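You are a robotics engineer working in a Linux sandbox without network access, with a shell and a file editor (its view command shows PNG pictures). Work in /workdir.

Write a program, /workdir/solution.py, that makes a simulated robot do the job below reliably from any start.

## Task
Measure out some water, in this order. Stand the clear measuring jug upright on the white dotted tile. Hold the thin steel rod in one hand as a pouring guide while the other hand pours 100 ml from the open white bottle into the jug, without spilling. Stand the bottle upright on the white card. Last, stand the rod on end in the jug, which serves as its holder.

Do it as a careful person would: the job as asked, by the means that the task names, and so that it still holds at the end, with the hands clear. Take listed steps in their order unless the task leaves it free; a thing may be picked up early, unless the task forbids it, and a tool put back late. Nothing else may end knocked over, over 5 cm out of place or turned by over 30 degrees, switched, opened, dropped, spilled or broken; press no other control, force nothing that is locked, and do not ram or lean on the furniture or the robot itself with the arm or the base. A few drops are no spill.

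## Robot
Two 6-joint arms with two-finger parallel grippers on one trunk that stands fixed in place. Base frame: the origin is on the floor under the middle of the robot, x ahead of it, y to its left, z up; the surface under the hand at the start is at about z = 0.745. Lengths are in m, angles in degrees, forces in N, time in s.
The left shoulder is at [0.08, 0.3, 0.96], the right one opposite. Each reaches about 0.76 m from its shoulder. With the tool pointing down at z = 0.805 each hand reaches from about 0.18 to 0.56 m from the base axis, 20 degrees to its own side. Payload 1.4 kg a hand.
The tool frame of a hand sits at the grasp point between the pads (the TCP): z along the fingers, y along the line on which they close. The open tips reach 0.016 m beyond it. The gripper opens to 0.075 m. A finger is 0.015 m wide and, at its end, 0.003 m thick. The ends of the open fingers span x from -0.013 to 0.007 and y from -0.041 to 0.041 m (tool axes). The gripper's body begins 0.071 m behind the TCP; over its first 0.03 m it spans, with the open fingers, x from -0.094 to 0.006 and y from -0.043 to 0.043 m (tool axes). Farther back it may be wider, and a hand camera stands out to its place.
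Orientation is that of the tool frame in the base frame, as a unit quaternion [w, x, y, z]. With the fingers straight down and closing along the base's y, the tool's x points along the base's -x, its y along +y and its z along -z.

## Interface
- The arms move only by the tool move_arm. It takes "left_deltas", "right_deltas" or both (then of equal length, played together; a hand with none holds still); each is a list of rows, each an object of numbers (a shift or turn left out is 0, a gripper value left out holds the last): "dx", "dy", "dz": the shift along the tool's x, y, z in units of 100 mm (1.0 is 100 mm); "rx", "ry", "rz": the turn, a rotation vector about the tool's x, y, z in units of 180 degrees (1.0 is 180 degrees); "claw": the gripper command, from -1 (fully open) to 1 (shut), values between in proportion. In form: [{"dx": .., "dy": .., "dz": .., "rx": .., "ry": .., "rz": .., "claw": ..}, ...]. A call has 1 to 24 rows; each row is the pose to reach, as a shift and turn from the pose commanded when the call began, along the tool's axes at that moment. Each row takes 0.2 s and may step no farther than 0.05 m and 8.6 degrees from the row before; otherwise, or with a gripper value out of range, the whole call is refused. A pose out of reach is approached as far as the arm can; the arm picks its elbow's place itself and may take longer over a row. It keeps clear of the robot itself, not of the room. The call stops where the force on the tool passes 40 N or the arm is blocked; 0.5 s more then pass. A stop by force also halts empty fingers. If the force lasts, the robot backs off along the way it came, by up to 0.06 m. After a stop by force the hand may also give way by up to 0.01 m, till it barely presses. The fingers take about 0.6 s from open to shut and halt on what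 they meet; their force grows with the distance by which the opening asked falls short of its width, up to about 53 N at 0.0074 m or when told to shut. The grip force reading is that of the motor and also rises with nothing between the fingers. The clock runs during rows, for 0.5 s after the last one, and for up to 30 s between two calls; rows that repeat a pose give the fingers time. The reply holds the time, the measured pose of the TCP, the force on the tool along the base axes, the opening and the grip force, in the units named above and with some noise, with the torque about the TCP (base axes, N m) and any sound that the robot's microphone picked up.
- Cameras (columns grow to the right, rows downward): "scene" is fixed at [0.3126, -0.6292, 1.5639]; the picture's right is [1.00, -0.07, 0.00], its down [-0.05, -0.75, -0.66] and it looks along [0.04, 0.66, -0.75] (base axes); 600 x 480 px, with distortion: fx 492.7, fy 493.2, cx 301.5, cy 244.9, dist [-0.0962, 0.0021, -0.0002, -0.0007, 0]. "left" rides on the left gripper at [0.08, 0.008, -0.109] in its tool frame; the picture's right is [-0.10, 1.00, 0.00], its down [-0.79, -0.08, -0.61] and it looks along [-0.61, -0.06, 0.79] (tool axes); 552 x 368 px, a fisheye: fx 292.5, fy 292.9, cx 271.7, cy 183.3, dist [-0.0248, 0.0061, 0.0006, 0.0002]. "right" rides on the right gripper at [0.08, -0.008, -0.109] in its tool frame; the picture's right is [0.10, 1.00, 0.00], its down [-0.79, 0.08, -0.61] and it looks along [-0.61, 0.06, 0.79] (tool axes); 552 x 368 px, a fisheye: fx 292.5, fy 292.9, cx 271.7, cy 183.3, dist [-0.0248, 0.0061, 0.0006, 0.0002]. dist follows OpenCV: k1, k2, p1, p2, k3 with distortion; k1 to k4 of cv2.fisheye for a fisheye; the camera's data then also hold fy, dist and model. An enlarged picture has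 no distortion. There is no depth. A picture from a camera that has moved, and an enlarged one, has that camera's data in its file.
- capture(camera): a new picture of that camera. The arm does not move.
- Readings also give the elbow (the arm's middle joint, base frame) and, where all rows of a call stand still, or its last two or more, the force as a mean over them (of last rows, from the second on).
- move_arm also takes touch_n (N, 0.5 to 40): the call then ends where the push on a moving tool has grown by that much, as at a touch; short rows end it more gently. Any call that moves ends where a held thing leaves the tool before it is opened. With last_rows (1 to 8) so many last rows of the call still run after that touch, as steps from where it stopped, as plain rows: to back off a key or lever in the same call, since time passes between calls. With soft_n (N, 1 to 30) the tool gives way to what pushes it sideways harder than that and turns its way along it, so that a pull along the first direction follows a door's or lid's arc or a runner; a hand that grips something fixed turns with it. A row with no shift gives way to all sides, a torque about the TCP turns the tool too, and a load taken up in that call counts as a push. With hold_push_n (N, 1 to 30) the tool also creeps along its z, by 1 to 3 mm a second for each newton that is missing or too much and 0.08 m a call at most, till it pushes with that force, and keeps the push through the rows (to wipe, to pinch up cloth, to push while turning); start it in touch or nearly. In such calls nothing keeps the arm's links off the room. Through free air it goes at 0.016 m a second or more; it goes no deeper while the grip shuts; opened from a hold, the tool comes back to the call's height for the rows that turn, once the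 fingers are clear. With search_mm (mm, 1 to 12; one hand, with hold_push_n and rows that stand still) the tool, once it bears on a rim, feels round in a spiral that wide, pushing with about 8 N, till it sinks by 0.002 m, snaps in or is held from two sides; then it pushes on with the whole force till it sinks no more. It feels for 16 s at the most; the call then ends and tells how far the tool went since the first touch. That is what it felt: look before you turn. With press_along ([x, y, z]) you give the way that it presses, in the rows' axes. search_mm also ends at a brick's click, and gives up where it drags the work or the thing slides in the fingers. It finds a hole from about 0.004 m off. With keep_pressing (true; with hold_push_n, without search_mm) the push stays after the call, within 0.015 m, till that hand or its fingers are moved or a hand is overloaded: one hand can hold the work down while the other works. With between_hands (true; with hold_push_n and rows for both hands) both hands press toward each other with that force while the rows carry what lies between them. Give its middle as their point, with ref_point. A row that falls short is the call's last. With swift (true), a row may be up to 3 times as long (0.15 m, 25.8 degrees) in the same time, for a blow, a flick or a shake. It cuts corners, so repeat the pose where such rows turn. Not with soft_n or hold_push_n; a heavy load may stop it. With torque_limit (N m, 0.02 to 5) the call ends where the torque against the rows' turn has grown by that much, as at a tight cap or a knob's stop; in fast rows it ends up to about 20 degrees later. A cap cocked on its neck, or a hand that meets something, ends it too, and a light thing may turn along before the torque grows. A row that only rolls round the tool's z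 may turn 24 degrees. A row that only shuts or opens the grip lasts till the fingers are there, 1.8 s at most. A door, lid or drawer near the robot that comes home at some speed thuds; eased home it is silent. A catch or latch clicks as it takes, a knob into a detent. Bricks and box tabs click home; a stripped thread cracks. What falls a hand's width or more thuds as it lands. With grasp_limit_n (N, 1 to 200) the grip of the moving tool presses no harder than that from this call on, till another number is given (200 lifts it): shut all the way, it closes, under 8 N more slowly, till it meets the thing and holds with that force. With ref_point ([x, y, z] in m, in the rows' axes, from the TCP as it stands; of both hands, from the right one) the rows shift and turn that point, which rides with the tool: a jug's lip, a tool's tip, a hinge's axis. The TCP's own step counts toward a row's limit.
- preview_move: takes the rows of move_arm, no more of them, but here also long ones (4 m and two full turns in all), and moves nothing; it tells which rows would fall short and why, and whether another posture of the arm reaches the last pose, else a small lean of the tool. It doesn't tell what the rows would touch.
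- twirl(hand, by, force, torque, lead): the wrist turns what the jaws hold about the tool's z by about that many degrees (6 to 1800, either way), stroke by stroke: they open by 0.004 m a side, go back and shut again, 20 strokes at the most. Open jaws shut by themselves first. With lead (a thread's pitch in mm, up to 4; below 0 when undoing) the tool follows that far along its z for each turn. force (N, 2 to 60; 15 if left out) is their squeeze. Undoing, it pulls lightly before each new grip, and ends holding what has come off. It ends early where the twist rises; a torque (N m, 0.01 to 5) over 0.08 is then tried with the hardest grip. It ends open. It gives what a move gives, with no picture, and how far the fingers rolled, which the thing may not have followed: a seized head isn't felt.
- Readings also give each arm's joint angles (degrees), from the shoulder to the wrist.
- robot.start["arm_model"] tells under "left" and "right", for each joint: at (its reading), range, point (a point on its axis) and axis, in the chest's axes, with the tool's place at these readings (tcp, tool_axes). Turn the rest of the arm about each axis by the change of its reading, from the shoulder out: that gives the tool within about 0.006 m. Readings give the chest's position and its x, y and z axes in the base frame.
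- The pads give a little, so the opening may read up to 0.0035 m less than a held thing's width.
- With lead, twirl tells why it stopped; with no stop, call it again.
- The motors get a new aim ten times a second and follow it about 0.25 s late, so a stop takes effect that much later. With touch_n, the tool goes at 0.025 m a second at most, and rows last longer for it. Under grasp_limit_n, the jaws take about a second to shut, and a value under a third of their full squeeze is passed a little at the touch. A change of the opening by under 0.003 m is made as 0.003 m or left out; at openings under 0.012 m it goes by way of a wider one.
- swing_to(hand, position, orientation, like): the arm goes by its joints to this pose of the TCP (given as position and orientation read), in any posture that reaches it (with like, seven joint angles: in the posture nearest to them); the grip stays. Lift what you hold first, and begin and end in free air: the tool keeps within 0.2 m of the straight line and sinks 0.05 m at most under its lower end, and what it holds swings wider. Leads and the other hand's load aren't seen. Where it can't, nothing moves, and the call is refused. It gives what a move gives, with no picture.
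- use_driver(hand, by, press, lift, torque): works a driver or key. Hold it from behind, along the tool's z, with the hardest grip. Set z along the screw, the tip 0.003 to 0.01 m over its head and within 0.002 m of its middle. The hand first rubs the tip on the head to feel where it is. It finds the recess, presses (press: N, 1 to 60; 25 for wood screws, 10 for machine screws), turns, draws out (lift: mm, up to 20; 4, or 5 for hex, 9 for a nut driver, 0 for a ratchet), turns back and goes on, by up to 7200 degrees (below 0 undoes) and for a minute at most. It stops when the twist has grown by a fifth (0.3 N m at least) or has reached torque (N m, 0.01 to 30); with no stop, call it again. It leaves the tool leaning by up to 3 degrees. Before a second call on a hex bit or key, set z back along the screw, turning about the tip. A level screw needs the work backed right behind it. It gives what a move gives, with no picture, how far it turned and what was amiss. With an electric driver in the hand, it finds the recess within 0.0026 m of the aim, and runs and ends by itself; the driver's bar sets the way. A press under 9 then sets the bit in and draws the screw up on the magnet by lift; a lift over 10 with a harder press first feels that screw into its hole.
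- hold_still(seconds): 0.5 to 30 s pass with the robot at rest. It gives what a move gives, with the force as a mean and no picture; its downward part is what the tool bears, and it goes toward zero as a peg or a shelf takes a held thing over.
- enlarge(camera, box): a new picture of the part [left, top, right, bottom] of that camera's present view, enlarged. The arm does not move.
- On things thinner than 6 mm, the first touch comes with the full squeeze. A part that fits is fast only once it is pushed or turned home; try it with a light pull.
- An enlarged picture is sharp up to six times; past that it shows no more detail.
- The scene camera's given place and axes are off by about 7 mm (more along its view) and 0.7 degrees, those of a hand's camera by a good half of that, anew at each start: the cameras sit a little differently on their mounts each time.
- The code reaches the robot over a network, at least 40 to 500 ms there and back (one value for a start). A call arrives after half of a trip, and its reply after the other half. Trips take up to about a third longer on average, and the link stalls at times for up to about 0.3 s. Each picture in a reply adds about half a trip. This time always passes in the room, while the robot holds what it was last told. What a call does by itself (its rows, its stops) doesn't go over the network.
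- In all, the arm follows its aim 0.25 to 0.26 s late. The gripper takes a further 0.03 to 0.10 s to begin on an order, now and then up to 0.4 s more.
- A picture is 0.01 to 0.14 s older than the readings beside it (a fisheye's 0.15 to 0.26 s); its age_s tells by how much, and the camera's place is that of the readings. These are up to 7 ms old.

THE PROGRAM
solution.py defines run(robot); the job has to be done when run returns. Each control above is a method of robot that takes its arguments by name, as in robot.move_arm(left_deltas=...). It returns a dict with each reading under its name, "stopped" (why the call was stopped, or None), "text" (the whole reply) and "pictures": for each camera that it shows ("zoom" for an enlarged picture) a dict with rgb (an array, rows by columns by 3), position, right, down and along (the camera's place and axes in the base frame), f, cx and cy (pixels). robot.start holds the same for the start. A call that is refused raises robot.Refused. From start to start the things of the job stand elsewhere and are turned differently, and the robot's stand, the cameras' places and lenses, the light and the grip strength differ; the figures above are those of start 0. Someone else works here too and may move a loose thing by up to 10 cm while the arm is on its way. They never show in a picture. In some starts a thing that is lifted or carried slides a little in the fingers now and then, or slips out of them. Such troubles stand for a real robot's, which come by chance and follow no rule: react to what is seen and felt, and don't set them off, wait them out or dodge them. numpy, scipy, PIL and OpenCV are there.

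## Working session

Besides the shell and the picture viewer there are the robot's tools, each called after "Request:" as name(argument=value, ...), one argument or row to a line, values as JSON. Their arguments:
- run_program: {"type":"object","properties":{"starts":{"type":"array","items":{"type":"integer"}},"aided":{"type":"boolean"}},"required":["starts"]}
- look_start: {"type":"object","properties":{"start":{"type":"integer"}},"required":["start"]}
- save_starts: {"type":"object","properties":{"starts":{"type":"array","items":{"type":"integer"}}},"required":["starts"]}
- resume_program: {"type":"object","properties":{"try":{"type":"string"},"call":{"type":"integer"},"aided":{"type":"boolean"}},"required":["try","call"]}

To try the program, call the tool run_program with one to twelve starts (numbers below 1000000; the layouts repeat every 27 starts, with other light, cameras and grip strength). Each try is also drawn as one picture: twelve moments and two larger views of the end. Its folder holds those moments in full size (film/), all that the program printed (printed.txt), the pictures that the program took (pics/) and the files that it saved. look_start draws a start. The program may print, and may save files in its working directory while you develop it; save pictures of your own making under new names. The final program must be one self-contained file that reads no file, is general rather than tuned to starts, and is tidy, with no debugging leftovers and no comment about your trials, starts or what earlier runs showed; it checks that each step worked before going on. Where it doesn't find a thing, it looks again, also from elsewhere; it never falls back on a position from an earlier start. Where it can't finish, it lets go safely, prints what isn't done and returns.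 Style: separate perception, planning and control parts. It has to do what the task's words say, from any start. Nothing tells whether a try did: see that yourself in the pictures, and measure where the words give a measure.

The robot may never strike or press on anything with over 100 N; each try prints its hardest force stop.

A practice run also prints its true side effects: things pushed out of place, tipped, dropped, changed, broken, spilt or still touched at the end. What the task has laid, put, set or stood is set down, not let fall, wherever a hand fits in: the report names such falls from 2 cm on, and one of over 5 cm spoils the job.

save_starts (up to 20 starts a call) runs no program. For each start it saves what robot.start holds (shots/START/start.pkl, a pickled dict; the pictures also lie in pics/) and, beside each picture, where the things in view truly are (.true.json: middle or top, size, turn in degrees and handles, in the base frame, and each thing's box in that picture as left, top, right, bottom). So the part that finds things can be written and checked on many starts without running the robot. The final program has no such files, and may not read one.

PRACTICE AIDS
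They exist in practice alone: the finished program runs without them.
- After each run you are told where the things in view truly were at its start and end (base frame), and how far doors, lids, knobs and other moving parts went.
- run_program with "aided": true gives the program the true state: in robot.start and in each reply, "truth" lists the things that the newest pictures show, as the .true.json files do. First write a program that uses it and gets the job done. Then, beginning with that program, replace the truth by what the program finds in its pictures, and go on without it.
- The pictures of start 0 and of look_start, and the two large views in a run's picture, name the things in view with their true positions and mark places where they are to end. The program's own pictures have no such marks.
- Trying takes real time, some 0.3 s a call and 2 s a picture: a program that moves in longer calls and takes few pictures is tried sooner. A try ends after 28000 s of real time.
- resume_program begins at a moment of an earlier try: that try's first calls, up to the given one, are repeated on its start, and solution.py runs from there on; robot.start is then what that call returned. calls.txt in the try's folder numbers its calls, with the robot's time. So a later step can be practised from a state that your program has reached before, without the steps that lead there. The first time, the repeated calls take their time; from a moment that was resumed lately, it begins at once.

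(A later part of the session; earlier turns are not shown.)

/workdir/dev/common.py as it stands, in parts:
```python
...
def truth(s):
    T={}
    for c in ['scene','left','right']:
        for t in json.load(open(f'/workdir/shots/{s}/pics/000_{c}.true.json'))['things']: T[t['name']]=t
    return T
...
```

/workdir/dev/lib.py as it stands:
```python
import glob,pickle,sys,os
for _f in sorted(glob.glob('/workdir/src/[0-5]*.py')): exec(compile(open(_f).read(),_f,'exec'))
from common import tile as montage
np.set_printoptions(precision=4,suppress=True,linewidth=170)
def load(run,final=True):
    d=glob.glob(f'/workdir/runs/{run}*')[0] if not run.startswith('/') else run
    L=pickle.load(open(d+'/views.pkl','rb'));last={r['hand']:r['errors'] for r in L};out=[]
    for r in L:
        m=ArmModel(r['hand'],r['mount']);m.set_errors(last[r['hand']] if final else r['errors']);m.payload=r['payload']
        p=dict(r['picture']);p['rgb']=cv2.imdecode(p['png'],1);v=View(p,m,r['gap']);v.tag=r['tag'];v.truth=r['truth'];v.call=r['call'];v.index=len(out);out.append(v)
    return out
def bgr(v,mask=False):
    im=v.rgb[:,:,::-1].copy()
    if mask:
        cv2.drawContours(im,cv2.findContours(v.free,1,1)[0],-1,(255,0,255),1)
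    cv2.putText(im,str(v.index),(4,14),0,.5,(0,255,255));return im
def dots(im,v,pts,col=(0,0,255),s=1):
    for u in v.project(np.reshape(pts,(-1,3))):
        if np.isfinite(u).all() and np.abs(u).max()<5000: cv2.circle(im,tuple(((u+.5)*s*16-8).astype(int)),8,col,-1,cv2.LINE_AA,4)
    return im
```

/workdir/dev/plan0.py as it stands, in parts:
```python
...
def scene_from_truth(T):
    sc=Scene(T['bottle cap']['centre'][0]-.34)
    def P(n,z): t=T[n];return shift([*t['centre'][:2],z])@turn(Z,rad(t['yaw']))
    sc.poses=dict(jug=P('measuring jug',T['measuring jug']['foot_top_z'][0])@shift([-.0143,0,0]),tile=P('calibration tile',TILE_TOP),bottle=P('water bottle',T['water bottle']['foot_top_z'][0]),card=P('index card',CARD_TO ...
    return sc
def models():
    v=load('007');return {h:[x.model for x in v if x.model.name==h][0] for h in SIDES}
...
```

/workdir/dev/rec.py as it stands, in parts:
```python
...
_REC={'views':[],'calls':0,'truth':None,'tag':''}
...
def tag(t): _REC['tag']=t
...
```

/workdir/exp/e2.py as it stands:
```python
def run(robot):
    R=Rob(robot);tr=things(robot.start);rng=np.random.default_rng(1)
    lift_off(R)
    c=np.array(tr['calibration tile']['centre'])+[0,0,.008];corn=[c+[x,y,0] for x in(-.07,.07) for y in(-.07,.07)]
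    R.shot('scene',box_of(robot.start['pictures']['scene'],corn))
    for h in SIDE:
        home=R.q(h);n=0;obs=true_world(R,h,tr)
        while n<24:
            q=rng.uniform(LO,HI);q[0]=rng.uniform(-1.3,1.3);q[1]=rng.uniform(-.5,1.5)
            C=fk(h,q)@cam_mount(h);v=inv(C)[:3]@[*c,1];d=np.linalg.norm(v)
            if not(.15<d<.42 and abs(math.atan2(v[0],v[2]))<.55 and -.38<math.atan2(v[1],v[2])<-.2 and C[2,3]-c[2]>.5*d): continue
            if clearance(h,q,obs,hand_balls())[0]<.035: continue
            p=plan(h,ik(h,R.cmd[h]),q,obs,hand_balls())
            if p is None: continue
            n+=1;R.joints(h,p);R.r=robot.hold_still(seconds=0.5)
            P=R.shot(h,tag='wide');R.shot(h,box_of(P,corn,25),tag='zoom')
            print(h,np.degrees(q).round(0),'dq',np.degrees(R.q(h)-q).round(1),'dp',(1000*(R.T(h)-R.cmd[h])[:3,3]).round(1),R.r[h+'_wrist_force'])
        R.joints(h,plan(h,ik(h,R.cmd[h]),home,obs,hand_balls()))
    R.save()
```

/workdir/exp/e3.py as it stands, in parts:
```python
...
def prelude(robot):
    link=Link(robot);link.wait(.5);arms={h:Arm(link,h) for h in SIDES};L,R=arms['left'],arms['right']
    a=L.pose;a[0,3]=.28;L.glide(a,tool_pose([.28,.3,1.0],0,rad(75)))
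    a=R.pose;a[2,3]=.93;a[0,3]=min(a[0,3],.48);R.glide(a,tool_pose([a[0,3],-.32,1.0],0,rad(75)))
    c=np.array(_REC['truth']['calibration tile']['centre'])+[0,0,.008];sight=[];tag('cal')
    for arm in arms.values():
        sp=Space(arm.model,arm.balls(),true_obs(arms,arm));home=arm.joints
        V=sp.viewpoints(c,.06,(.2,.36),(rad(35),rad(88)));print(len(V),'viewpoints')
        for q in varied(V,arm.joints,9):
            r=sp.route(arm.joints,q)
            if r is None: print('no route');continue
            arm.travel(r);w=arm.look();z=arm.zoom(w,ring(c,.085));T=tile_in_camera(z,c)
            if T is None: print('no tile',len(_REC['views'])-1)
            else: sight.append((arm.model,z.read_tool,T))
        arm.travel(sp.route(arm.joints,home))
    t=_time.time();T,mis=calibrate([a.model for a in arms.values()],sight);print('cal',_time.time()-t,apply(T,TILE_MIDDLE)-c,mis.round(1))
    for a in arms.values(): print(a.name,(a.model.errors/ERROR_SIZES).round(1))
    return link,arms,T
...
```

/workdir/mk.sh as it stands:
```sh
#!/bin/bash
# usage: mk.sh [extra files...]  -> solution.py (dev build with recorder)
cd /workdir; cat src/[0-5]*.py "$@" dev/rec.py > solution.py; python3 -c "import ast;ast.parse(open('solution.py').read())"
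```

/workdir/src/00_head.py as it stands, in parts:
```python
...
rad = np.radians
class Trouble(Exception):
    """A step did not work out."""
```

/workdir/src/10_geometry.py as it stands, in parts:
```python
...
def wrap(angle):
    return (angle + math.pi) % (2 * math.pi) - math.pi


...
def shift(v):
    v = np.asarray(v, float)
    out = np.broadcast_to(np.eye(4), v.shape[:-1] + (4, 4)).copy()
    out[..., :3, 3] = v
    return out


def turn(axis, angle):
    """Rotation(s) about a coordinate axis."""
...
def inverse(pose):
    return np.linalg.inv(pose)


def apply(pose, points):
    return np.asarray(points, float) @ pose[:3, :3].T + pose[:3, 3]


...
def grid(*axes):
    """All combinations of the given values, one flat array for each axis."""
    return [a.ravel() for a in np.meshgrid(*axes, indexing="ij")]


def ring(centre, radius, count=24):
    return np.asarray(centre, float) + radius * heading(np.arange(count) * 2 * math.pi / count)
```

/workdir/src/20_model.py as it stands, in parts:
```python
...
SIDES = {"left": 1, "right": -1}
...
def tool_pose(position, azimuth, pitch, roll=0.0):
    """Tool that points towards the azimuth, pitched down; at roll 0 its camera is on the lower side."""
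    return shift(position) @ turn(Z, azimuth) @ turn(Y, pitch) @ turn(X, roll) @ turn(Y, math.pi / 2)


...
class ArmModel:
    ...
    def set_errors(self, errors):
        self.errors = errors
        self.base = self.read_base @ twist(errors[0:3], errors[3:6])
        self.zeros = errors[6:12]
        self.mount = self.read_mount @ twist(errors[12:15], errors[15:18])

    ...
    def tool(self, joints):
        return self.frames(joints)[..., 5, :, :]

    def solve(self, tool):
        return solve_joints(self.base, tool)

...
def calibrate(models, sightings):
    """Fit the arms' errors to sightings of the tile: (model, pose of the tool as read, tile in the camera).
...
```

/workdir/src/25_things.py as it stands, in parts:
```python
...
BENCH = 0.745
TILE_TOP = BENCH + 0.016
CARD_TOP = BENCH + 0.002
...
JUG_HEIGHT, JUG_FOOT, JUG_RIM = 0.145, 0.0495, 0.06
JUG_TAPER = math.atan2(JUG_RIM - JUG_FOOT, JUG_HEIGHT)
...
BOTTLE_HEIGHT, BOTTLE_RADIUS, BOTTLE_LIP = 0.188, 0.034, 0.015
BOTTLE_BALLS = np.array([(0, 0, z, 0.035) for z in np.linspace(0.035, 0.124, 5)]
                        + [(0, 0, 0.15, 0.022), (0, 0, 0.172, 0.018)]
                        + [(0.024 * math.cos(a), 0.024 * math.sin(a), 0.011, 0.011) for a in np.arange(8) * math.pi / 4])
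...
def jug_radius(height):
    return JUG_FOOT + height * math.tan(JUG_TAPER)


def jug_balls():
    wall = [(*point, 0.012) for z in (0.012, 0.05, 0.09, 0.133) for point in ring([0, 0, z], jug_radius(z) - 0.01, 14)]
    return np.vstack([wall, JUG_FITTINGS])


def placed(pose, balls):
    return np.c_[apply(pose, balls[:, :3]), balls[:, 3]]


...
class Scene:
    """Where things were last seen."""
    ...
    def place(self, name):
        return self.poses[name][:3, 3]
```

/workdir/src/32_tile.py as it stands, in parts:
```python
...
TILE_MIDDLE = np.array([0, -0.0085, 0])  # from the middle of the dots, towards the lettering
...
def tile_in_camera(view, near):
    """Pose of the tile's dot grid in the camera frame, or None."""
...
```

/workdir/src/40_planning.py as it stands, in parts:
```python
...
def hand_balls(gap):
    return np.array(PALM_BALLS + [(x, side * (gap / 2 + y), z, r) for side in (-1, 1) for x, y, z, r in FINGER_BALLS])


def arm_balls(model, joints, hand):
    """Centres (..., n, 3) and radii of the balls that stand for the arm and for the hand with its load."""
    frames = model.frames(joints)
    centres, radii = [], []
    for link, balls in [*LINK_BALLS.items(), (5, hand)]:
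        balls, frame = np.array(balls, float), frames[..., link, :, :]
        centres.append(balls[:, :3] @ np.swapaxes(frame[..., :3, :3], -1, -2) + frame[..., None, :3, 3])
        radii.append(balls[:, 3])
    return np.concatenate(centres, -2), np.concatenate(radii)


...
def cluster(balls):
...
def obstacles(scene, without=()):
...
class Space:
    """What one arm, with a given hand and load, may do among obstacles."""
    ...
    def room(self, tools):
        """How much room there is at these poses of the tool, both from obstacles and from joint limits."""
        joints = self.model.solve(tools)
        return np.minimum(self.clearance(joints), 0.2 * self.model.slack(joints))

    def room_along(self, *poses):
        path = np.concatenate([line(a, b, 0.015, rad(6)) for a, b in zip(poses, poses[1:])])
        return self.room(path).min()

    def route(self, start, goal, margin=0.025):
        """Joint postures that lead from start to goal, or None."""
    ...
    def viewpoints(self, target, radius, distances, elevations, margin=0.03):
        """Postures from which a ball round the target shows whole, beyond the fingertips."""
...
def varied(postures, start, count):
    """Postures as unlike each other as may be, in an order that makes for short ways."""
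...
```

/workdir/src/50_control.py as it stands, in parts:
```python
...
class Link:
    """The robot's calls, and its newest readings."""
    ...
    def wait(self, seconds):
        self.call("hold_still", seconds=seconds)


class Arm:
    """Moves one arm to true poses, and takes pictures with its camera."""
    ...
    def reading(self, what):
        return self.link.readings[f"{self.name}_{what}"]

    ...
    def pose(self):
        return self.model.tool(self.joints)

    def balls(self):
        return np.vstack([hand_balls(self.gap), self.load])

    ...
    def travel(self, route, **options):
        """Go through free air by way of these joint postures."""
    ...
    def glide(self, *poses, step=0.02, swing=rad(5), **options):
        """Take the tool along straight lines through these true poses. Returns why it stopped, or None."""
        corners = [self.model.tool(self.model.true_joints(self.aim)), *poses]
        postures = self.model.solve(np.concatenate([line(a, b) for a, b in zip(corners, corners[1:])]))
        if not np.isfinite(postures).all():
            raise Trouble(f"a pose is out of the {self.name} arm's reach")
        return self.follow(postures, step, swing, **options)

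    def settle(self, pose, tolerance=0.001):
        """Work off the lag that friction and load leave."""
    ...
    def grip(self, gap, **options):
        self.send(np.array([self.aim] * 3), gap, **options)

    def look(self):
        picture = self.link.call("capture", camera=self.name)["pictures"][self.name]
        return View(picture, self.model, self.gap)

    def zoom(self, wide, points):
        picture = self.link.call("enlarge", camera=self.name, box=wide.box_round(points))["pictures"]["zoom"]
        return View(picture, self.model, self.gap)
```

```bash
cd /workdir/dev && cat > plan1.py <<'EOF'
from plan0 import *
def pour_pose(jug, psi, tilt):
    """bottle pose"""
    back=np.interp(tilt,rad([0,45,60,100]),[.10,.03,.025,.025]);up=np.interp(tilt,rad([0,25,45,60,80,100]),[.06,.075,.072,.05,.03,.025])
    return shift(jug[:3,3]+[0,0,JUG_HEIGHT])@turn(Z,psi)@shift([-back,0,up])@turn(Y,tilt)@shift([-BOTTLE_LIP,0,-BOTTLE_HEIGHT])
if __name__=='__main__':
  M=models()
  for m in M.values(): m.set_errors(np.zeros(18))
  for s in [3,16,4,15,14,22,8,21,18,12,0]:
    sc=scene_from_truth(truth(s));m=M['right']
    sc.poses['jug']=shift(sc.place('tile'))@turn(Z,rad(45))
    sp=Space(m,hand_balls(.068),obstacles(sc,('bottle',)))
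    print(s,sc.place('tile'))
    for ro,pi_ in [(0,15),(0,25),(0,40),(180,10),(180,25)]:
        psi,sig=grid(rad(np.arange(-30,211,15)),rad(np.arange(-180,180,15)))
        G=turn(Z,sig)@tool_pose([0,0,.1],0,rad(pi_),rad(ro))
        r=np.min([sp.room(pour_pose(sc['jug'],psi,rad(t))@G) for t in (0,25,45,60,80,100)],0)
        k=np.argsort(-r)[:4]
        print('   ',ro,pi_,(r>.01).sum(),[(round(np.degrees(psi[i])),round(np.degrees(sig[i])),round(float(r[i]),3)) for i in k])
EOF
time python3 plan1.py
```

```text
3 [ 0.258 -0.081  0.761]
    0 15 0 [(105, -30, 0.009), (120, -45, 0.009), (135, -45, 0.008), (90, -15, 0.007)]
    0 25 3 [(105, -15, 0.025), (90, -15, 0.015), (105, -30, 0.012), (120, -30, 0.009)]
    0 40 0 [(135, -30, 0.005), (0, 30, 0.003), (-15, 15, 0.002), (105, -15, 0.002)]
    180 10 2 [(105, -15, 0.019), (105, 0, 0.011), (150, -45, 0.009), (120, -30, 0.008)]
    180 25 15 [(120, -15, 0.032), (135, -30, 0.025), (120, -30, 0.025), (135, -45, 0.019)]
16 [ 0.301 -0.095  0.761]
    0 15 1 [(105, -45, 0.011), (135, -45, 0.009), (120, -45, 0.009), (105, -30, 0.008)]
    0 25 4 [(90, -15, 0.025), (105, -15, 0.025), (90, -30, 0.013), (105, -30, 0.012)]
    0 40 0 [(135, -30, 0.005), (90, -30, 0.003), (-15, 15, 0.002), (105, -15, 0.002)]
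    180 10 2 [(105, -15, 0.02), (120, -30, 0.01), (180, -75, 0.002), (135, -45, 0.0)]
    180 25 14 [(120, -15, 0.029), (135, -30, 0.025), (120, -30, 0.025), (105, -30, 0.022)]
4 [ 0.293 -0.015  0.761]
    0 15 6 [(105, -30, 0.023), (90, -15, 0.017), (120, -30, 0.012), (135, -45, 0.012)]
    0 25 4 [(105, -15, 0.025), (120, -15, 0.022), (135, -30, 0.013), (105, -30, 0.012)]
    0 40 0 [(150, -30, 0.005), (135, -30, 0.005), (135, -15, 0.005), (-15, 15, 0.002)]
    180 10 0 [(105, 0, 0.009), (120, -15, 0.008), (135, -30, 0.001), (-15, 15, -0.079)]
    180 25 13 [(120, -15, 0.032), (120, -30, 0.025), (135, -30, 0.025), (135, -45, 0.019)]
15 [0.335 0.032 0.761]
    0 15 3 [(90, -30, 0.023), (105, -30, 0.019), (105, -45, 0.011), (90, -45, 0.009)]
    0 25 1 [(105, -30, 0.012), (90, -45, 0.005), (105, -45, 0.002), (120, -45, -0.0)]
    0 40 0 [(-30, 15, 0.0), (-30, 30, -0.001), (120, -30, -0.001), (135, -45, -0.002)]
    180 10 0 [(-30, -180, -1.0), (-30, -165, -1.0), (-30, -150, -1.0), (-30, -135, -1.0)]
    180 25 2 [(165, -60, 0.015), (180, -75, 0.01), (120, -30, 0.001), (195, -90, -0.001)]
14 [0.328 0.109 0.761]
    0 15 5 [(105, -30, 0.023), (120, -30, 0.023), (90, -45, 0.012), (135, -45, 0.012)]
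    0 25 1 [(135, -30, 0.012), (120, -30, 0.009), (135, -45, 0.005), (150, -45, 0.005)]
    0 40 0 [(135, -30, 0.005), (120, -30, -0.001), (-30, 30, -0.001), (150, -30, -0.001)]
    180 10 0 [(-30, -180, -1.0), (-30, -165, -1.0), (-30, -150, -1.0), (-30, -135, -1.0)]
    180 25 2 [(150, -45, 0.015), (135, -30, 0.011), (120, -15, 0.001), (150, -30, -0.009)]
22 [0.388 0.106 0.761]
    0 15 3 [(105, -30, 0.018), (90, -45, 0.012), (105, -45, 0.011), (120, -45, 0.009)]
    0 25 0 [(105, -30, 0.007), (105, -45, 0.002), (120, -45, -0.0), (150, -45, -0.003)]
    0 40 0 [(-30, 15, 0.0), (120, -30, -0.001), (-30, 30, -0.001), (120, -45, -0.002)]
    180 10 0 [(-30, -180, -1.0), (-30, -165, -1.0), (-30, -150, -1.0), (-30, -135, -1.0)]
    180 25 0 [(165, -60, 0.006), (180, -75, 0.001), (150, -45, -0.003), (-30, 30, -0.011)]
8 [ 0.472 -0.094  0.761]
    0 15 11 [(-30, 15, 0.026), (-30, 30, 0.023), (-15, 30, 0.023), (90, -30, 0.023)]
    0 25 5 [(105, -15, 0.025), (90, -15, 0.018), (90, -30, 0.013), (75, -30, 0.013)]
    0 40 0 [(90, -30, 0.003), (105, -15, 0.002), (120, -30, -0.001), (120, -45, -0.002)]
    180 10 0 [(-30, -180, -1.0), (-30, -165, -1.0), (-30, -150, -1.0), (-30, -135, -1.0)]
    180 25 8 [(105, -15, 0.032), (105, -30, 0.025), (120, -30, 0.025), (135, -45, 0.019)]
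21 [ 0.475 -0.135  0.761]
    0 15 11 [(-15, 30, 0.023), (90, -30, 0.023), (-30, 30, 0.023), (-30, 15, 0.02)]
    0 25 4 [(90, -15, 0.018), (90, -30, 0.013), (75, -30, 0.013), (105, -30, 0.012)]
    0 40 0 [(90, -30, 0.003), (105, -15, 0.002), (90, -15, 0.0), (120, -30, -0.001)]
    180 10 0 [(-30, -180, -1.0), (-30, -165, -1.0), (-30, -150, -1.0), (-30, -135, -1.0)]
    180 25 5 [(90, -15, 0.029), (105, -30, 0.025), (120, -45, 0.019), (135, -60, 0.015)]
18 [0.446 0.018 0.761]
    0 15 7 [(90, -30, 0.023), (105, -30, 0.012), (0, 45, 0.012), (75, -45, 0.012)]
    0 25 0 [(90, -30, 0.007), (-30, 15, 0.005), (90, -45, 0.005), (105, -30, 0.002)]
    0 40 0 [(-30, 30, -0.001), (-30, 45, -0.002), (120, -45, -0.002), (105, -45, -0.002)]
    180 10 0 [(-30, -180, -1.0), (-30, -165, -1.0), (-30, -150, -1.0), (-30, -135, -1.0)]
    180 25 2 [(135, -45, 0.018), (-30, 15, 0.017), (150, -60, 0.007), (120, -30, -0.006)]
12 [ 0.378 -0.001  0.761]
    0 15 6 [(105, -30, 0.023), (90, -30, 0.023), (90, -15, 0.013), (135, -45, 0.012)]
    0 25 2 [(90, -30, 0.013), (105, -30, 0.012), (135, -45, 0.005), (90, -45, 0.005)]
    0 40 0 [(-30, 15, 0.0), (120, -30, -0.001), (-30, 30, -0.001), (105, -45, -0.002)]
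    180 10 0 [(-30, -180, -1.0), (-30, -165, -1.0), (-30, -150, -1.0), (-30, -135, -1.0)]
    180 25 6 [(135, -45, 0.019), (150, -45, 0.016), (165, -60, 0.015), (150, -60, 0.013)]
0 [ 0.317 -0.067  0.761]
    0 15 4 [(105, -30, 0.017), (90, -15, 0.014), (105, -45, 0.011), (105, -15, 0.01)]
    0 25 4 [(105, -15, 0.025), (90, -15, 0.018), (90, -30, 0.013), (105, -30, 0.012)]
    0 40 0 [(135, -30, 0.005), (105, -15, 0.002), (-15, 15, 0.0), (-30, 15, 0.0)]
    180 10 0 [(105, -15, 0.003), (165, -60, 0.003), (-30, 15, -0.092), (-15, 0, -0.093)]
    180 25 10 [(120, -15, 0.032), (135, -30, 0.025), (120, -30, 0.025), (150, -45, 0.019)]
real	0m2.299s
user	0m2.345s
sys	0m0.160s
```

```bash
cd /workdir && python3 - <<'EOF'
p='/workdir/src/40_planning.py';s=open(p).read()
s=s.replace('''    """Centres (..., n, 3) and radii of''','''    """Centres (..., n, 3) and radii of''')
open(p,'w').write(s)
EOF
cat > exp/e4.py <<'EOF'
def scene_from_truth(T):
    sc=Scene(T['bottle cap']['centre'][0]-.34)
    def P(n,z): t=T[n];return shift([*t['centre'][:2],z])@turn(Z,rad(t['yaw']))
    sc.poses=dict(jug=P('measuring jug',T['measuring jug']['foot_top_z'][0])@shift([-.0143,0,0]),tile=P('calibration tile',TILE_TOP),bottle=P('water bottle',T['water bottle']['foot_top_z'][0]),card=P('index card',CARD_TOP),rod=P('extension bar',BENCH+.008),cap=P('bottle cap',BENCH))
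    return sc
def space(arms,arm,sc,without=(),gap=None,load=None):
    o=[a for a in arms.values() if a is not arm][0]
    hand=np.vstack([hand_balls(arm.gap if gap is None else gap),arm.load if load is None else load])
    return Space(arm.model,hand,obstacles(sc,without)+[cluster(np.c_[arm_balls(o.model,o.joints,o.balls())])])
def goto(arms,arm,sc,q,without=()):
    if q.shape==(4,4): q=arm.model.solve(q)
    r=space(arms,arm,sc,without).route(arm.joints,q)
    if r is None: raise Trouble('no route')
    arm.travel(r)
def prelude(robot,n=7):
    link=Link(robot);link.wait(.5);arms={h:Arm(link,h) for h in SIDES};L,R=arms['left'],arms['right']
    a=L.pose;a[0,3]=.28;L.glide(a,tool_pose([.28,.3,1.0],0,rad(75)))
    a=R.pose;a[2,3]=.93;a[0,3]=min(a[0,3],.48);R.glide(a,tool_pose([a[0,3],-.32,1.0],0,rad(75)))
    sc=scene_from_truth(_REC['truth']);c=sc.place('tile');sight=[];tag('cal')
    for arm in arms.values():
        sp=space(arms,arm,sc);arm.home=arm.joints
        V=sp.viewpoints(c,.06,(.2,.36),(rad(35),rad(88)))
        for q in varied(V,arm.joints,n):
            r=sp.route(arm.joints,q)
            if r is None: print('no route');continue
            arm.travel(r);w=arm.look();z=arm.zoom(w,ring(c,.085));T=tile_in_camera(z,c)
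            if T is None: print('no tile',len(_REC['views'])-1)
            else: sight.append((arm.model,z.read_tool,T))
        arm.travel(sp.route(arm.joints,arm.home))
    T,mis=calibrate([a.model for a in arms.values()],sight);off=apply(T,TILE_MIDDLE)-c;print('cal',off,mis.round(1))
    for a in arms.values():   # gauge onto truth
        e=a.model.errors.copy();e[3:6]-=off;a.model.set_errors(e);print(a.name,'errors',list(map(float,e.round(6))))
    return link,arms,sc
def rim_grasps():
    angle,side,pitch=grid(rad(np.r_[-135:-44:15,45:136:15]),(-1,1),rad([30,45,60,75,90]))
    z=JUG_HEIGHT-.015
    return turn(Z,angle)@shift([jug_radius(z),0,z])@turn(Y,JUG_TAPER)@tool_pose([0,0,0],side*math.pi/2,pitch),pitch
def rep(arm,t=''):
    print(t,_REC['calls'],arm.name,'gap',arm.gap,'grip',arm.reading('grip_force'),'F',arm.reading('wrist_force'),'z',arm.pose[:3,3])
def tr(n):
    t=_REC['truth'][n];print('   truth',{k:v for k,v in t.items() if k not in('box','size','handles')})
def move_jug(link,arms,sc):
    G,pitch=rim_grasps();back=shift([0,0,-.06]);best=[]
    yaws=rad(np.arange(-20,200,15));goals=shift(sc.place('tile'))@turn(Z,yaws)
    for arm in arms.values():
        sp=space(arms,arm,sc,('jug',),.035)
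        pick=np.minimum(sp.room(sc['jug']@G),sp.room(sc['jug']@G@back))
        P=goals[:,None]@G;put=np.minimum(sp.room(P),sp.room(P@back))
        score=np.minimum(np.minimum(pick,put),.04)+.004*pitch-.003*np.abs(yaws-rad(45))[:,None]
        for k in np.argsort(-score.ravel())[:20]:
            i,j=np.unravel_index(k,score.shape);best.append((score[i,j],arm,G[j],goals[i]))
    best.sort(key=lambda b:-b[0])
    for s,arm,g,goal in best:
        load=placed(inverse(g),jug_balls());sp=space(arms,arm,sc,('jug',),.005,load)
        a=shift([0,0,.03])@sc['jug']@g;b=shift([0,0,.014])@goal@g
        r=sp.room_along(a,b);print('jug plan',arm.name,s,r)
        if r>.006: break
    tag('jug');arm.grip(.035);goto(arms,arm,sc,sc['jug']@g@back);arm.look()
    arm.glide(sc['jug']@g);arm.settle(sc['jug']@g);rep(arm,'at');arm.look();arm.grip(0);rep(arm,'shut');tr('measuring jug')
    arm.glide(a);arm.settle(a);rep(arm,'up');arm.look();tr('measuring jug');arm.glide(b);arm.settle(b);rep(arm,'over');arm.look();tr('measuring jug')
    print(arm.glide(shift([0,0,-.003])@goal@g,step=.005));rep(arm,'down');arm.look();tr('measuring jug')
    arm.grip(.035);rep(arm,'open');arm.glide(goal@g@back);arm.look();tr('measuring jug');sc.poses['jug']=goal
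    goto(arms,arm,sc,arm.home)
def pour_pose(jug, psi, tilt):
    back=np.interp(tilt,rad([0,45,60,100]),[.10,.03,.025,.025]);up=np.interp(tilt,rad([0,25,45,60,80,100]),[.06,.075,.072,.05,.035,.03])
    return shift(jug[:3,3]+[0,0,JUG_HEIGHT])@turn(Z,psi)@shift([-back,0,up])@turn(Y,tilt)@shift([-BOTTLE_LIP,0,-BOTTLE_HEIGHT])
def run(robot):
    link,arms,sc=prelude(robot);L,R=arms['left'],arms['right']
    move_jug(link,arms,sc)
    g0=tool_pose([0,0,.1],0,rad(15));sp=space(arms,R,sc,('bottle',),.075);back=shift([0,0,-.07])
    al=rad(np.arange(-180,180,5));P=shift(sc.place('bottle'))@turn(Z,al)@g0
    room=np.minimum(sp.room(P),sp.room(P@back));P=P[room.argmax()];print('bottle',room.max(),np.degrees(al[room.argmax()]))
    psi,sig=grid(rad(np.arange(60,150,10)),rad(np.arange(-90,10,5)));G=turn(Z,sig)@g0
    r=np.min([sp.room(pour_pose(sc['jug'],psi,rad(t))@G) for t in (0,25,45,60,80,100)],0);k=r.argmax();psi,g=psi[k],G[k];print('pour',r[k],np.degrees([psi,sig[k]]))
    tag('bottle');R.grip(.075);goto(arms,R,sc,P@back);R.look();R.glide(P@shift([0,0,-.04]));R.settle(P@shift([0,0,-.04]));R.look();R.glide(P,step=.01);R.settle(P);R.look();tr('water bottle');rep(R,'at')
    R.grip(0);rep(R,'shut');R.model.payload=.35;R.glide(shift([0,0,.03])@P);R.settle(shift([0,0,.03])@P);rep(R,'up');R.look();tr('water bottle')
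    R.glide(pour_pose(sc['jug'],psi,0)@g);R.look();tr('water bottle');del sc.poses['bottle'];R.load=placed(inverse(g),BOTTLE_BALLS)
    sp=space(arms,L,sc);c=sc.place('jug')+[0,0,.1]
    V=sp.viewpoints(c,.1,(.28,.34),(rad(10),rad(30)));E=(L.model.tool(V)@L.model.mount)[:,:3,3]-c
    q=V[np.abs(wrap(np.arctan2(E[:,1],E[:,0])-rad(60))).argmin()];goto(arms,L,sc,q);tag('pour')
    w=L.look();t0=0
    for t in [25,45]+list(range(50,96,3)):
        R.glide(*[pour_pose(sc['jug'],psi,rad(x))@g for x in np.linspace(t0,t,4)[1:]],swing=rad(3));t0=t;link.wait(1)
        B=R.pose@inverse(g);print('tilt',t,np.degrees(math.acos(B[2,2])).round(2),'call',_REC['calls'],'view',len(_REC['views']),R.reading('wrist_force'))
        L.zoom(w,np.vstack([ring(sc.place('jug'),.06),ring(sc.place('jug')+[0,0,.2],.06)]));tr('water bottle');tr('measuring jug')
        if t==80: print(link.readings['text'])
    R.glide(*[pour_pose(sc['jug'],psi,rad(x))@g for x in np.linspace(t0,0,20)[1:]]);L.look()
EOF
./mk.sh exp/e4.py
```

```text
(no output)
```

Request:
run_program(
  starts=[0],
  aided=true,
)

```text
start 0: the program ran to its end; ended at 190 s after 151 calls; force stops 0; side effects: water bottle is still touched; picture: runs/008_start0/film.png
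truly, at the start (base frame, m): measuring jug middle [0.571, -0.065, 0.817], turned -155.0 degrees; calibration tile middle [0.317, -0.067, 0.753], turned 104.0 degrees; extension bar middle [0.356, 0.167, 0.754], turned 127.0 degrees; water bottle middle [0.391, -0.187, 0.839], turned 163.0 degrees; index card middle [0.517, -0.262, 0.746], turned -20.0 degrees; bottle cap middle [0.58, 0.27, 0.753], turned 0.0 degrees
truly, at the end (base frame, m): measuring jug middle [0.32, -0.057, 0.833], turned 101.0 degrees; calibration tile middle [0.317, -0.067, 0.753], turned 104.0 degrees; extension bar middle [0.356, 0.167, 0.754], turned 127.0 degrees; water bottle middle [0.319, -0.176, 0.878], turned 176.0 degrees; index card middle [0.517, -0.262, 0.746], turned -20.0 degrees; bottle cap middle [0.58, 0.27, 0.753], turned 0.0 degrees
, 'tilt': 78, 'foot_top_z': [0.884, 0.994]}
   truth {'name': 'measuring jug', 'centre': [0.32, -0.057, 0.833], 'yaw': 101.0, 'tilt': 0, 'foot_top_z': [0.761, 0.906]}
time: 170.9
left_position: [0.3819, 0.0918, 0.8993]
left_orientation: [0.561, 0.645, -0.456, 0.248]
left_wrist_force: [-0.3, 0.4, 1.5]
left_mean force: [-1.56, -0.25, 1.25]
left_wrist_torque: [0.02, -0.04, -0.02]
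left_finger_gap: 0.035
left_grip_force: 0.0
left_joint angles: [6.3, 40.3, 0.0, 111.6, 47.0, 15.2, 101.4]
left_elbow: [0.2488, 0.279, 1.1608]
right_position: [0.3171, -0.1891, 0.9443]
right_orientation: [0.08, -0.674, 0.72, -0.148]
right_wrist_force: [-1.5, -2.5, -4.2]
right_mean force: [-1.77, -2.9, -4.1]
right_wrist_torque: [0.15, 0.06, 0.04]
right_finger_gap: 0.0654
right_grip_force: 52.8
right_joint angles: [39.6, -2.1, 0.0, 118.2, 53.4, 106.4, -48.1]
right_elbow: [0.0681, -0.294, 1.224]
chest position: [0.0, -0.0001, 0.9601]
chest axes: [[1.0, 0.0, 0.0], [0.0, 1.0, 0.0], [0.0, 0.0, 1.0]]
tilt 83 81.48 call 136 view 53 [-1.8, -1.3, -3.7]
   truth {'name': 'water bottle', 'centre': [0.313, -0.187, 0.942], 'yaw': 180.0, 'tilt': 81, 'foot_top_z': [0.892, 0.992]}
   truth {'name': 'measuring jug', 'centre': [0.32, -0.057, 0.833], 'yaw': 101.0, 'tilt': 0, 'foot_top_z': [0.761, 0.906]}
tilt 86 84.18 call 139 view 54 [-2.2, -3.0, -3.8]
   truth {'name': 'water bottle', 'centre': [0.313, -0.186, 0.947], 'yaw': 180.0, 'tilt': 84, 'foot_top_z': [0.901, 0.993]}
   truth {'name': 'measuring jug', 'centre': [0.32, -0.057, 0.833], 'yaw': 101.0, 'tilt': 0, 'foot_top_z': [0.761, 0.906]}
tilt 89 87.01 call 142 view 55 [-1.5, -1.9, -4.5]
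   truth {'name': 'water bottle', 'centre': [0.313, -0.186, 0.951], 'yaw': 180.0, 'tilt': 87, 'foot_top_z': [0.909, 0.993]}
   truth {'name': 'measuring jug', 'centre': [0.32, -0.057, 0.833], 'yaw': 101.0, 'tilt': 0, 'foot_top_z': [0.761, 0.906]}
tilt 92 90.0 call 145 view 56 [-1.8, -3.3, -3.7]
   truth {'name': 'water bottle', 'centre': [0.313, -0.187, 0.956], 'yaw': 180.0, 'tilt': 90, 'foot_top_z': [0.919, 0.992]}
   truth {'name': 'measuring jug', 'centre': [0.32, -0.057, 0.833], 'yaw': 101.0, 'tilt': 0, 'foot_top_z': [0.761, 0.906]}
tilt 95 93.23 call 148 view 57 [-1.0, -3.3, -3.5]
   truth {'name': 'water bottle', 'centre': [0.314, -0.186, 0.962], 'yaw': -180.0, 'tilt': 93, 'foot_top_z': [0.92, 1.004]}
   truth {'name': 'measuring jug', 'centre': [0.32, -0.057, 0.833], 'yaw': 101.0, 'tilt': 0, 'foot_top_z': [0.761, 0.906]}
real time 360 calls 151 pictures 59
```

```bash
cd /workdir && head -60 runs/008_start0/printed.txt | cut -c1-220; cd dev; python3 -c "
from lib import *
V=load('008')
montage([bgr(v) for v in V[44:58:1] if v.fisheye is None][1:],4,'a.png',.6)
print([(v.index,v.tag,v.rgb.shape) for v in V[28:]])
"
```

```text
no tile 7
no tile 15
no tile 19
cal [-0.0029  0.0063  0.    ] [0.9 1.5 1.1 1.2 0.9 1.2 0.8 1.2 1.6 1.6 3. ]
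left errors [-0.001668, -0.002306, 0.012217, 0.016999, -0.005268, -0.006385, 0.000249, -0.01019, -0.000742, 0.107884, 0.027721, -0.002683, -0.004327, -0.001415, -0.00074, -0.001029, -0.002285, -0.007182]
right errors [-0.006707, -0.024463, 0.013544, -0.011191, -0.007306, -0.003968, 0.000276, 0.004988, -0.013938, -0.052222, 0.021534, 0.004629, 0.00407, -0.0022, -0.002794, 0.002146, 0.001519, 0.0103]
jug plan left 0.03523201418852352 0.011468244595751215
at 58 left gap 0.035 grip 0.1 F [2.2, -3.5, 0.5] z [ 0.5604 -0.0066  0.8726]
shut 60 left gap 0.008 grip 53.1 F [0.8, -0.3, 0.8] z [ 0.5607 -0.0074  0.8735]
   truth {'name': 'measuring jug', 'centre': [0.564, -0.07, 0.819], 'yaw': -168.0, 'tilt': 3, 'foot_top_z': [0.742, 0.896]}
up 64 left gap 0.008 grip 52.8 F [8.1, -8.6, -1.2] z [ 0.5605 -0.0058  0.9091]
   truth {'name': 'measuring jug', 'centre': [0.564, -0.067, 0.851], 'yaw': -168.0, 'tilt': 2, 'foot_top_z': [0.775, 0.927]}
over 69 left gap 0.008 grip 53.6 F [0.8, -0.9, -4.7] z [ 0.3691 -0.0416  0.9051]
   truth {'name': 'measuring jug', 'centre': [0.314, -0.046, 0.849], 'yaw': 102.0, 'tilt': 3, 'foot_top_z': [0.772, 0.926]}
None
down 71 left gap 0.008 grip 53.0 F [-0.7, 0.1, 0.2] z [ 0.3729 -0.0447  0.8968]
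   truth {'name': 'measuring jug', 'centre': [0.319, -0.05, 0.841], 'yaw': 102.0, 'tilt': 3, 'foot_top_z': [0.764, 0.918]}
open 73 left gap 0.035 grip 0.0 F [-0.7, 0.4, 0.4] z [ 0.3743 -0.0461  0.8991]
   truth {'name': 'measuring jug', 'centre': [0.32, -0.057, 0.833], 'yaw': 101.0, 'tilt': 0, 'foot_top_z': [0.761, 0.906]}
bottle 0.02164259913649138 59.99999999999999
pour 0.028013569600098452 [ 90. -20.]
   truth {'name': 'water bottle', 'centre': [0.392, -0.186, 0.839], 'yaw': 165.0, 'tilt': 0, 'foot_top_z': [0.745, 0.933]}
at 85 right gap 0.0749 grip 0.2 F [-2.4, -1.6, -0.6] z [ 0.3912 -0.1874  0.8445]
shut 86 right gap 0.0654 grip 52.7 F [-0.3, -1.6, 1.4] z [ 0.3921 -0.1872  0.8448]
up 90 right gap 0.0654 grip 53.0 F [2.8, 1.2, -5.0] z [ 0.3926 -0.1868  0.8771]
   truth {'name': 'water bottle', 'centre': [0.391, -0.182, 0.872], 'yaw': 166.0, 'tilt': 1, 'foot_top_z': [0.777, 0.966]}
   truth {'name': 'water bottle', 'centre': [0.32, -0.177, 0.872], 'yaw': 175.0, 'tilt': 2, 'foot_top_z': [0.777, 0.967]}
tilt 25 25.06 call 97 view 40 [0.0, -1.1, -5.4]
   truth {'name': 'water bottle', 'centre': [0.311, -0.181, 0.896], 'yaw': 176.0, 'tilt': 25, 'foot_top_z': [0.796, 0.997]}
   truth {'name': 'measuring jug', 'centre': [0.32, -0.057, 0.833], 'yaw': 101.0, 'tilt': 0, 'foot_top_z': [0.761, 0.906]}
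tilt 45 45.14 call 100 view 41 [-2.7, -2.3, -4.5]
   truth {'name': 'water bottle', 'centre': [0.312, -0.176, 0.919], 'yaw': 178.0, 'tilt': 45, 'foot_top_z': [0.826, 1.011]}
   truth {'name': 'measuring jug', 'centre': [0.32, -0.057, 0.833], 'yaw': 101.0, 'tilt': 0, 'foot_top_z': [0.761, 0.906]}
tilt 50 49.93 call 103 view 42 [-2.8, -0.9, -4.4]
   truth {'name': 'water bottle', 'centre': [0.311, -0.179, 0.919], 'yaw': 178.0, 'tilt': 50, 'foot_top_z': [0.83, 1.008]}
   truth {'name': 'measuring jug', 'centre': [0.32, -0.057, 0.833], 'yaw': 101.0, 'tilt': 0, 'foot_top_z': [0.761, 0.906]}
tilt 53 52.8 call 106 view 43 [-2.5, -1.9, -4.5]
   truth {'name': 'water bottle', 'centre': [0.311, -0.18, 0.919], 'yaw': 178.0, 'tilt': 53, 'foot_top_z': [0.833, 1.005]}
   truth {'name': 'measuring jug', 'centre': [0.32, -0.057, 0.833], 'yaw': 101.0, 'tilt': 0, 'foot_top_z': [0.761, 0.906]}
tilt 56 55.57 call 109 view 44 [-1.5, -1.8, -4.1]
   truth {'name': 'water bottle', 'centre': [0.311, -0.181, 0.919], 'yaw': 178.0, 'tilt': 56, 'foot_top_z': [0.836, 1.003]}
   truth {'name': 'measuring jug', 'centre': [0.32, -0.057, 0.833], 'yaw': 101.0, 'tilt': 0, 'foot_top_z': [0.761, 0.906]}
tilt 59 58.49 call 112 view 45 [-2.3, -2.8, -3.3]
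   truth {'name': 'water bottle', 'centre': [0.311, -0.182, 0.92], 'yaw': 179.0, 'tilt': 58, 'foot_top_z': [0.839, 1.0]}
   truth {'name': 'measuring jug', 'centre': [0.32, -0.057, 0.833], 'yaw': 101.0, 'tilt': 0, 'foot_top_z': [0.761, 0.906]}
tilt 62 61.45 call 115 view 46 [-3.4, -1.4, -4.1]
   truth {'name': 'water bottle', 'centre': [0.311, -0.182, 0.922], 'yaw': 179.0, 'tilt': 61, 'foot_top_z': [0.845, 0.999]}
   truth {'name': 'measuring jug', 'centre': [0.32, -0.057, 0.833], 'yaw': 101.0, 'tilt': 0, 'foot_top_z': [0.761, 0.906]}
tilt 65 64.06 call 118 view 47 [-2.5, -2.9, -4.4]
   truth {'name': 'water bottle', 'centre': [0.312, -0.184, 0.924], 'yaw': 179.0, 'tilt': 64, 'foot_top_z': [0.85, 0.999]}
   truth {'name': 'measuring jug', 'centre': [0.32, -0.057, 0.833], 'yaw': 101.0, 'tilt': 0, 'foot_top_z': [0.761, 0.906]}
tilt 68 66.92 call 121 view 48 [-2.2, -3.2, -4.4]
   truth {'name': 'water bottle', 'centre': [0.312, -0.185, 0.927], 'yaw': 179.0, 'tilt': 67, 'foot_top_z': [0.856, 0.997]}
   truth {'name': 'measuring jug', 'centre': [0.32, -0.057, 0.833], 'yaw': 101.0, 'tilt': 0, 'foot_top_z': [0.761, 0.906]}
tilt 71 70.14 call 124 view 49 [-2.7, -2.1, -3.2]
   truth {'name': 'water bottle', 'centre': [0.311, -0.186, 0.929], 'yaw': 179.0, 'tilt': 70, 'foot_top_z': [0.863, 0.996]}
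   truth {'name': 'measuring jug', 'centre': [0.32, -0.057, 0.833], 'yaw': 101.0, 'tilt': 0, 'foot_top_z': [0.761, 0.906]}
tilt 74 72.58 call 127 view 50 [-2.0, -1.8, -4.2]
   truth {'name': 'water bottle', 'centre': [0.312, -0.187, 0.933], 'yaw': 180.0, 'tilt': 73, 'foot_top_z': [0.87, 0.997]}
   truth {'name': 'measuring jug', 'centre': [0.32, -0.057, 0.833], 'yaw': 101.0, 'tilt': 0, 'foot_top_z': [0.761, 0.906]}
[(28, 'jug', (368, 552, 3)), (29, 'jug', (368, 552, 3)), (30, 'jug', (368, 552, 3)), (31, 'jug', (368, 552, 3)), (32, 'jug', (368, 552, 3)), (33, 'jug', (368, 552, 3)), (34, 'bottle', (368, 552, 3)), (35, 'bottle', (368, 552, 3)), (36, 'bottle', (368, 552, 3)), (37, 'bottle', (368, 552, 3)), (38, 'bottle', (368, 552, 3)), (39, 'pour', (368, 552, 3)), (40, 'pour', (552, 552, 3)), (41, 'pour', (552, 552, 3)), (42, 'pour', (552, 552, 3)), (43, 'pour', (552, 552, 3)), (44, 'pour', (552, 552, 3)), (45, 'pour', (552, 552, 3)), (46, 'pour', (552, 552, 3)), (47, 'pour', (552, 552, 3)), (48, 'pour', (552, 552, 3)), (49, 'pour', (552, 552, 3)), (50, 'pour', (552, 552, 3)), (51, 'pour', (552, 552, 3)), (52, 'pour', (552, 552, 3)), (53, 'pour', (552, 552, 3)), (54, 'pour', (552, 552, 3)), (55, 'pour', (552, 552, 3)), (56, 'pour', (552, 552, 3)), (57, 'pour', (552, 552, 3)), (58, 'pour', (368, 552, 3))]
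```

View /workdir/dev/a.png

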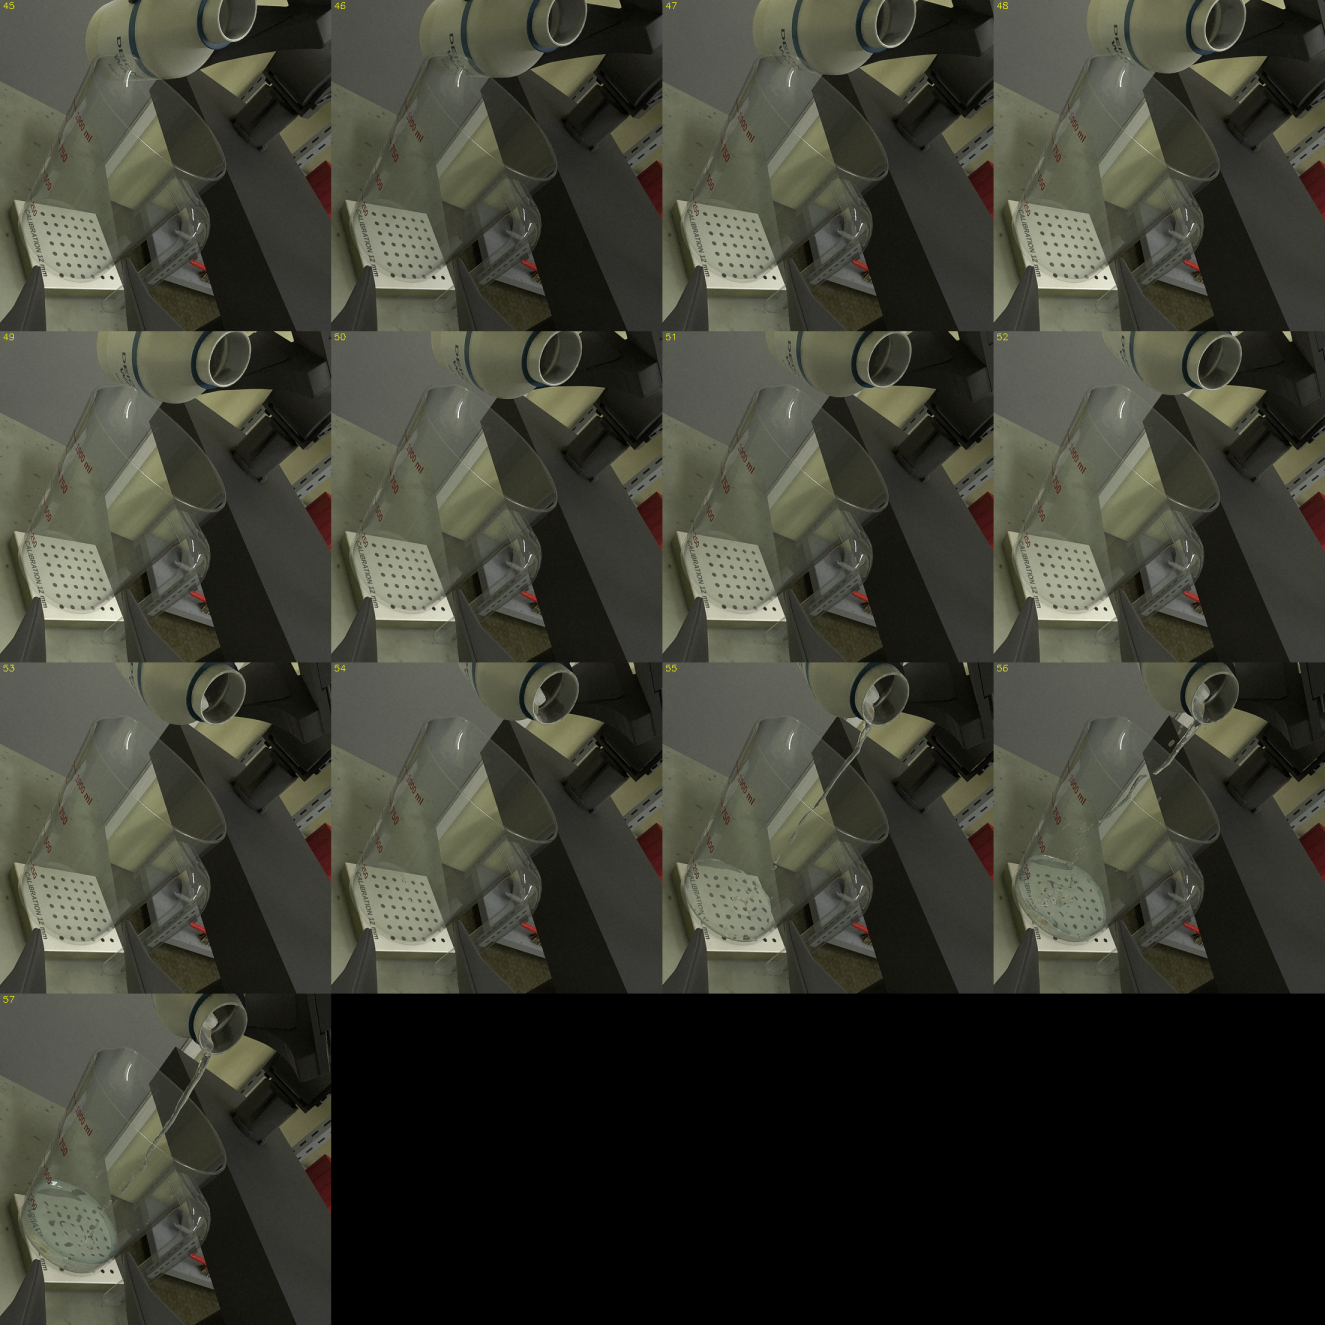

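```bash
cd /workdir/dev; python3 -c "
from lib import *
V=load('008')
montage([cv2.resize(bgr(V[i])[290:490,0:220],None,fx=2.5,fy=2.5,interpolation=cv2.INTER_CUBIC) for i in (53,55,56,57)]+[cv2.resize(bgr(V[58])[70:170,170:280],None,fx=5,fy=5,interpolation=cv2.INTER_CUBIC),cv2.resize(bgr(V[58]),(550,367))],3,'a.png',.9)
"; tail -5 ../runs/008_start0/calls.txt | cut -c1-200
```

```text
147 183.8 s move_arm
148 185.4 s hold_still
149 185.4 s enlarge
150 190.3 s move_arm
151 190.4 s capture
```

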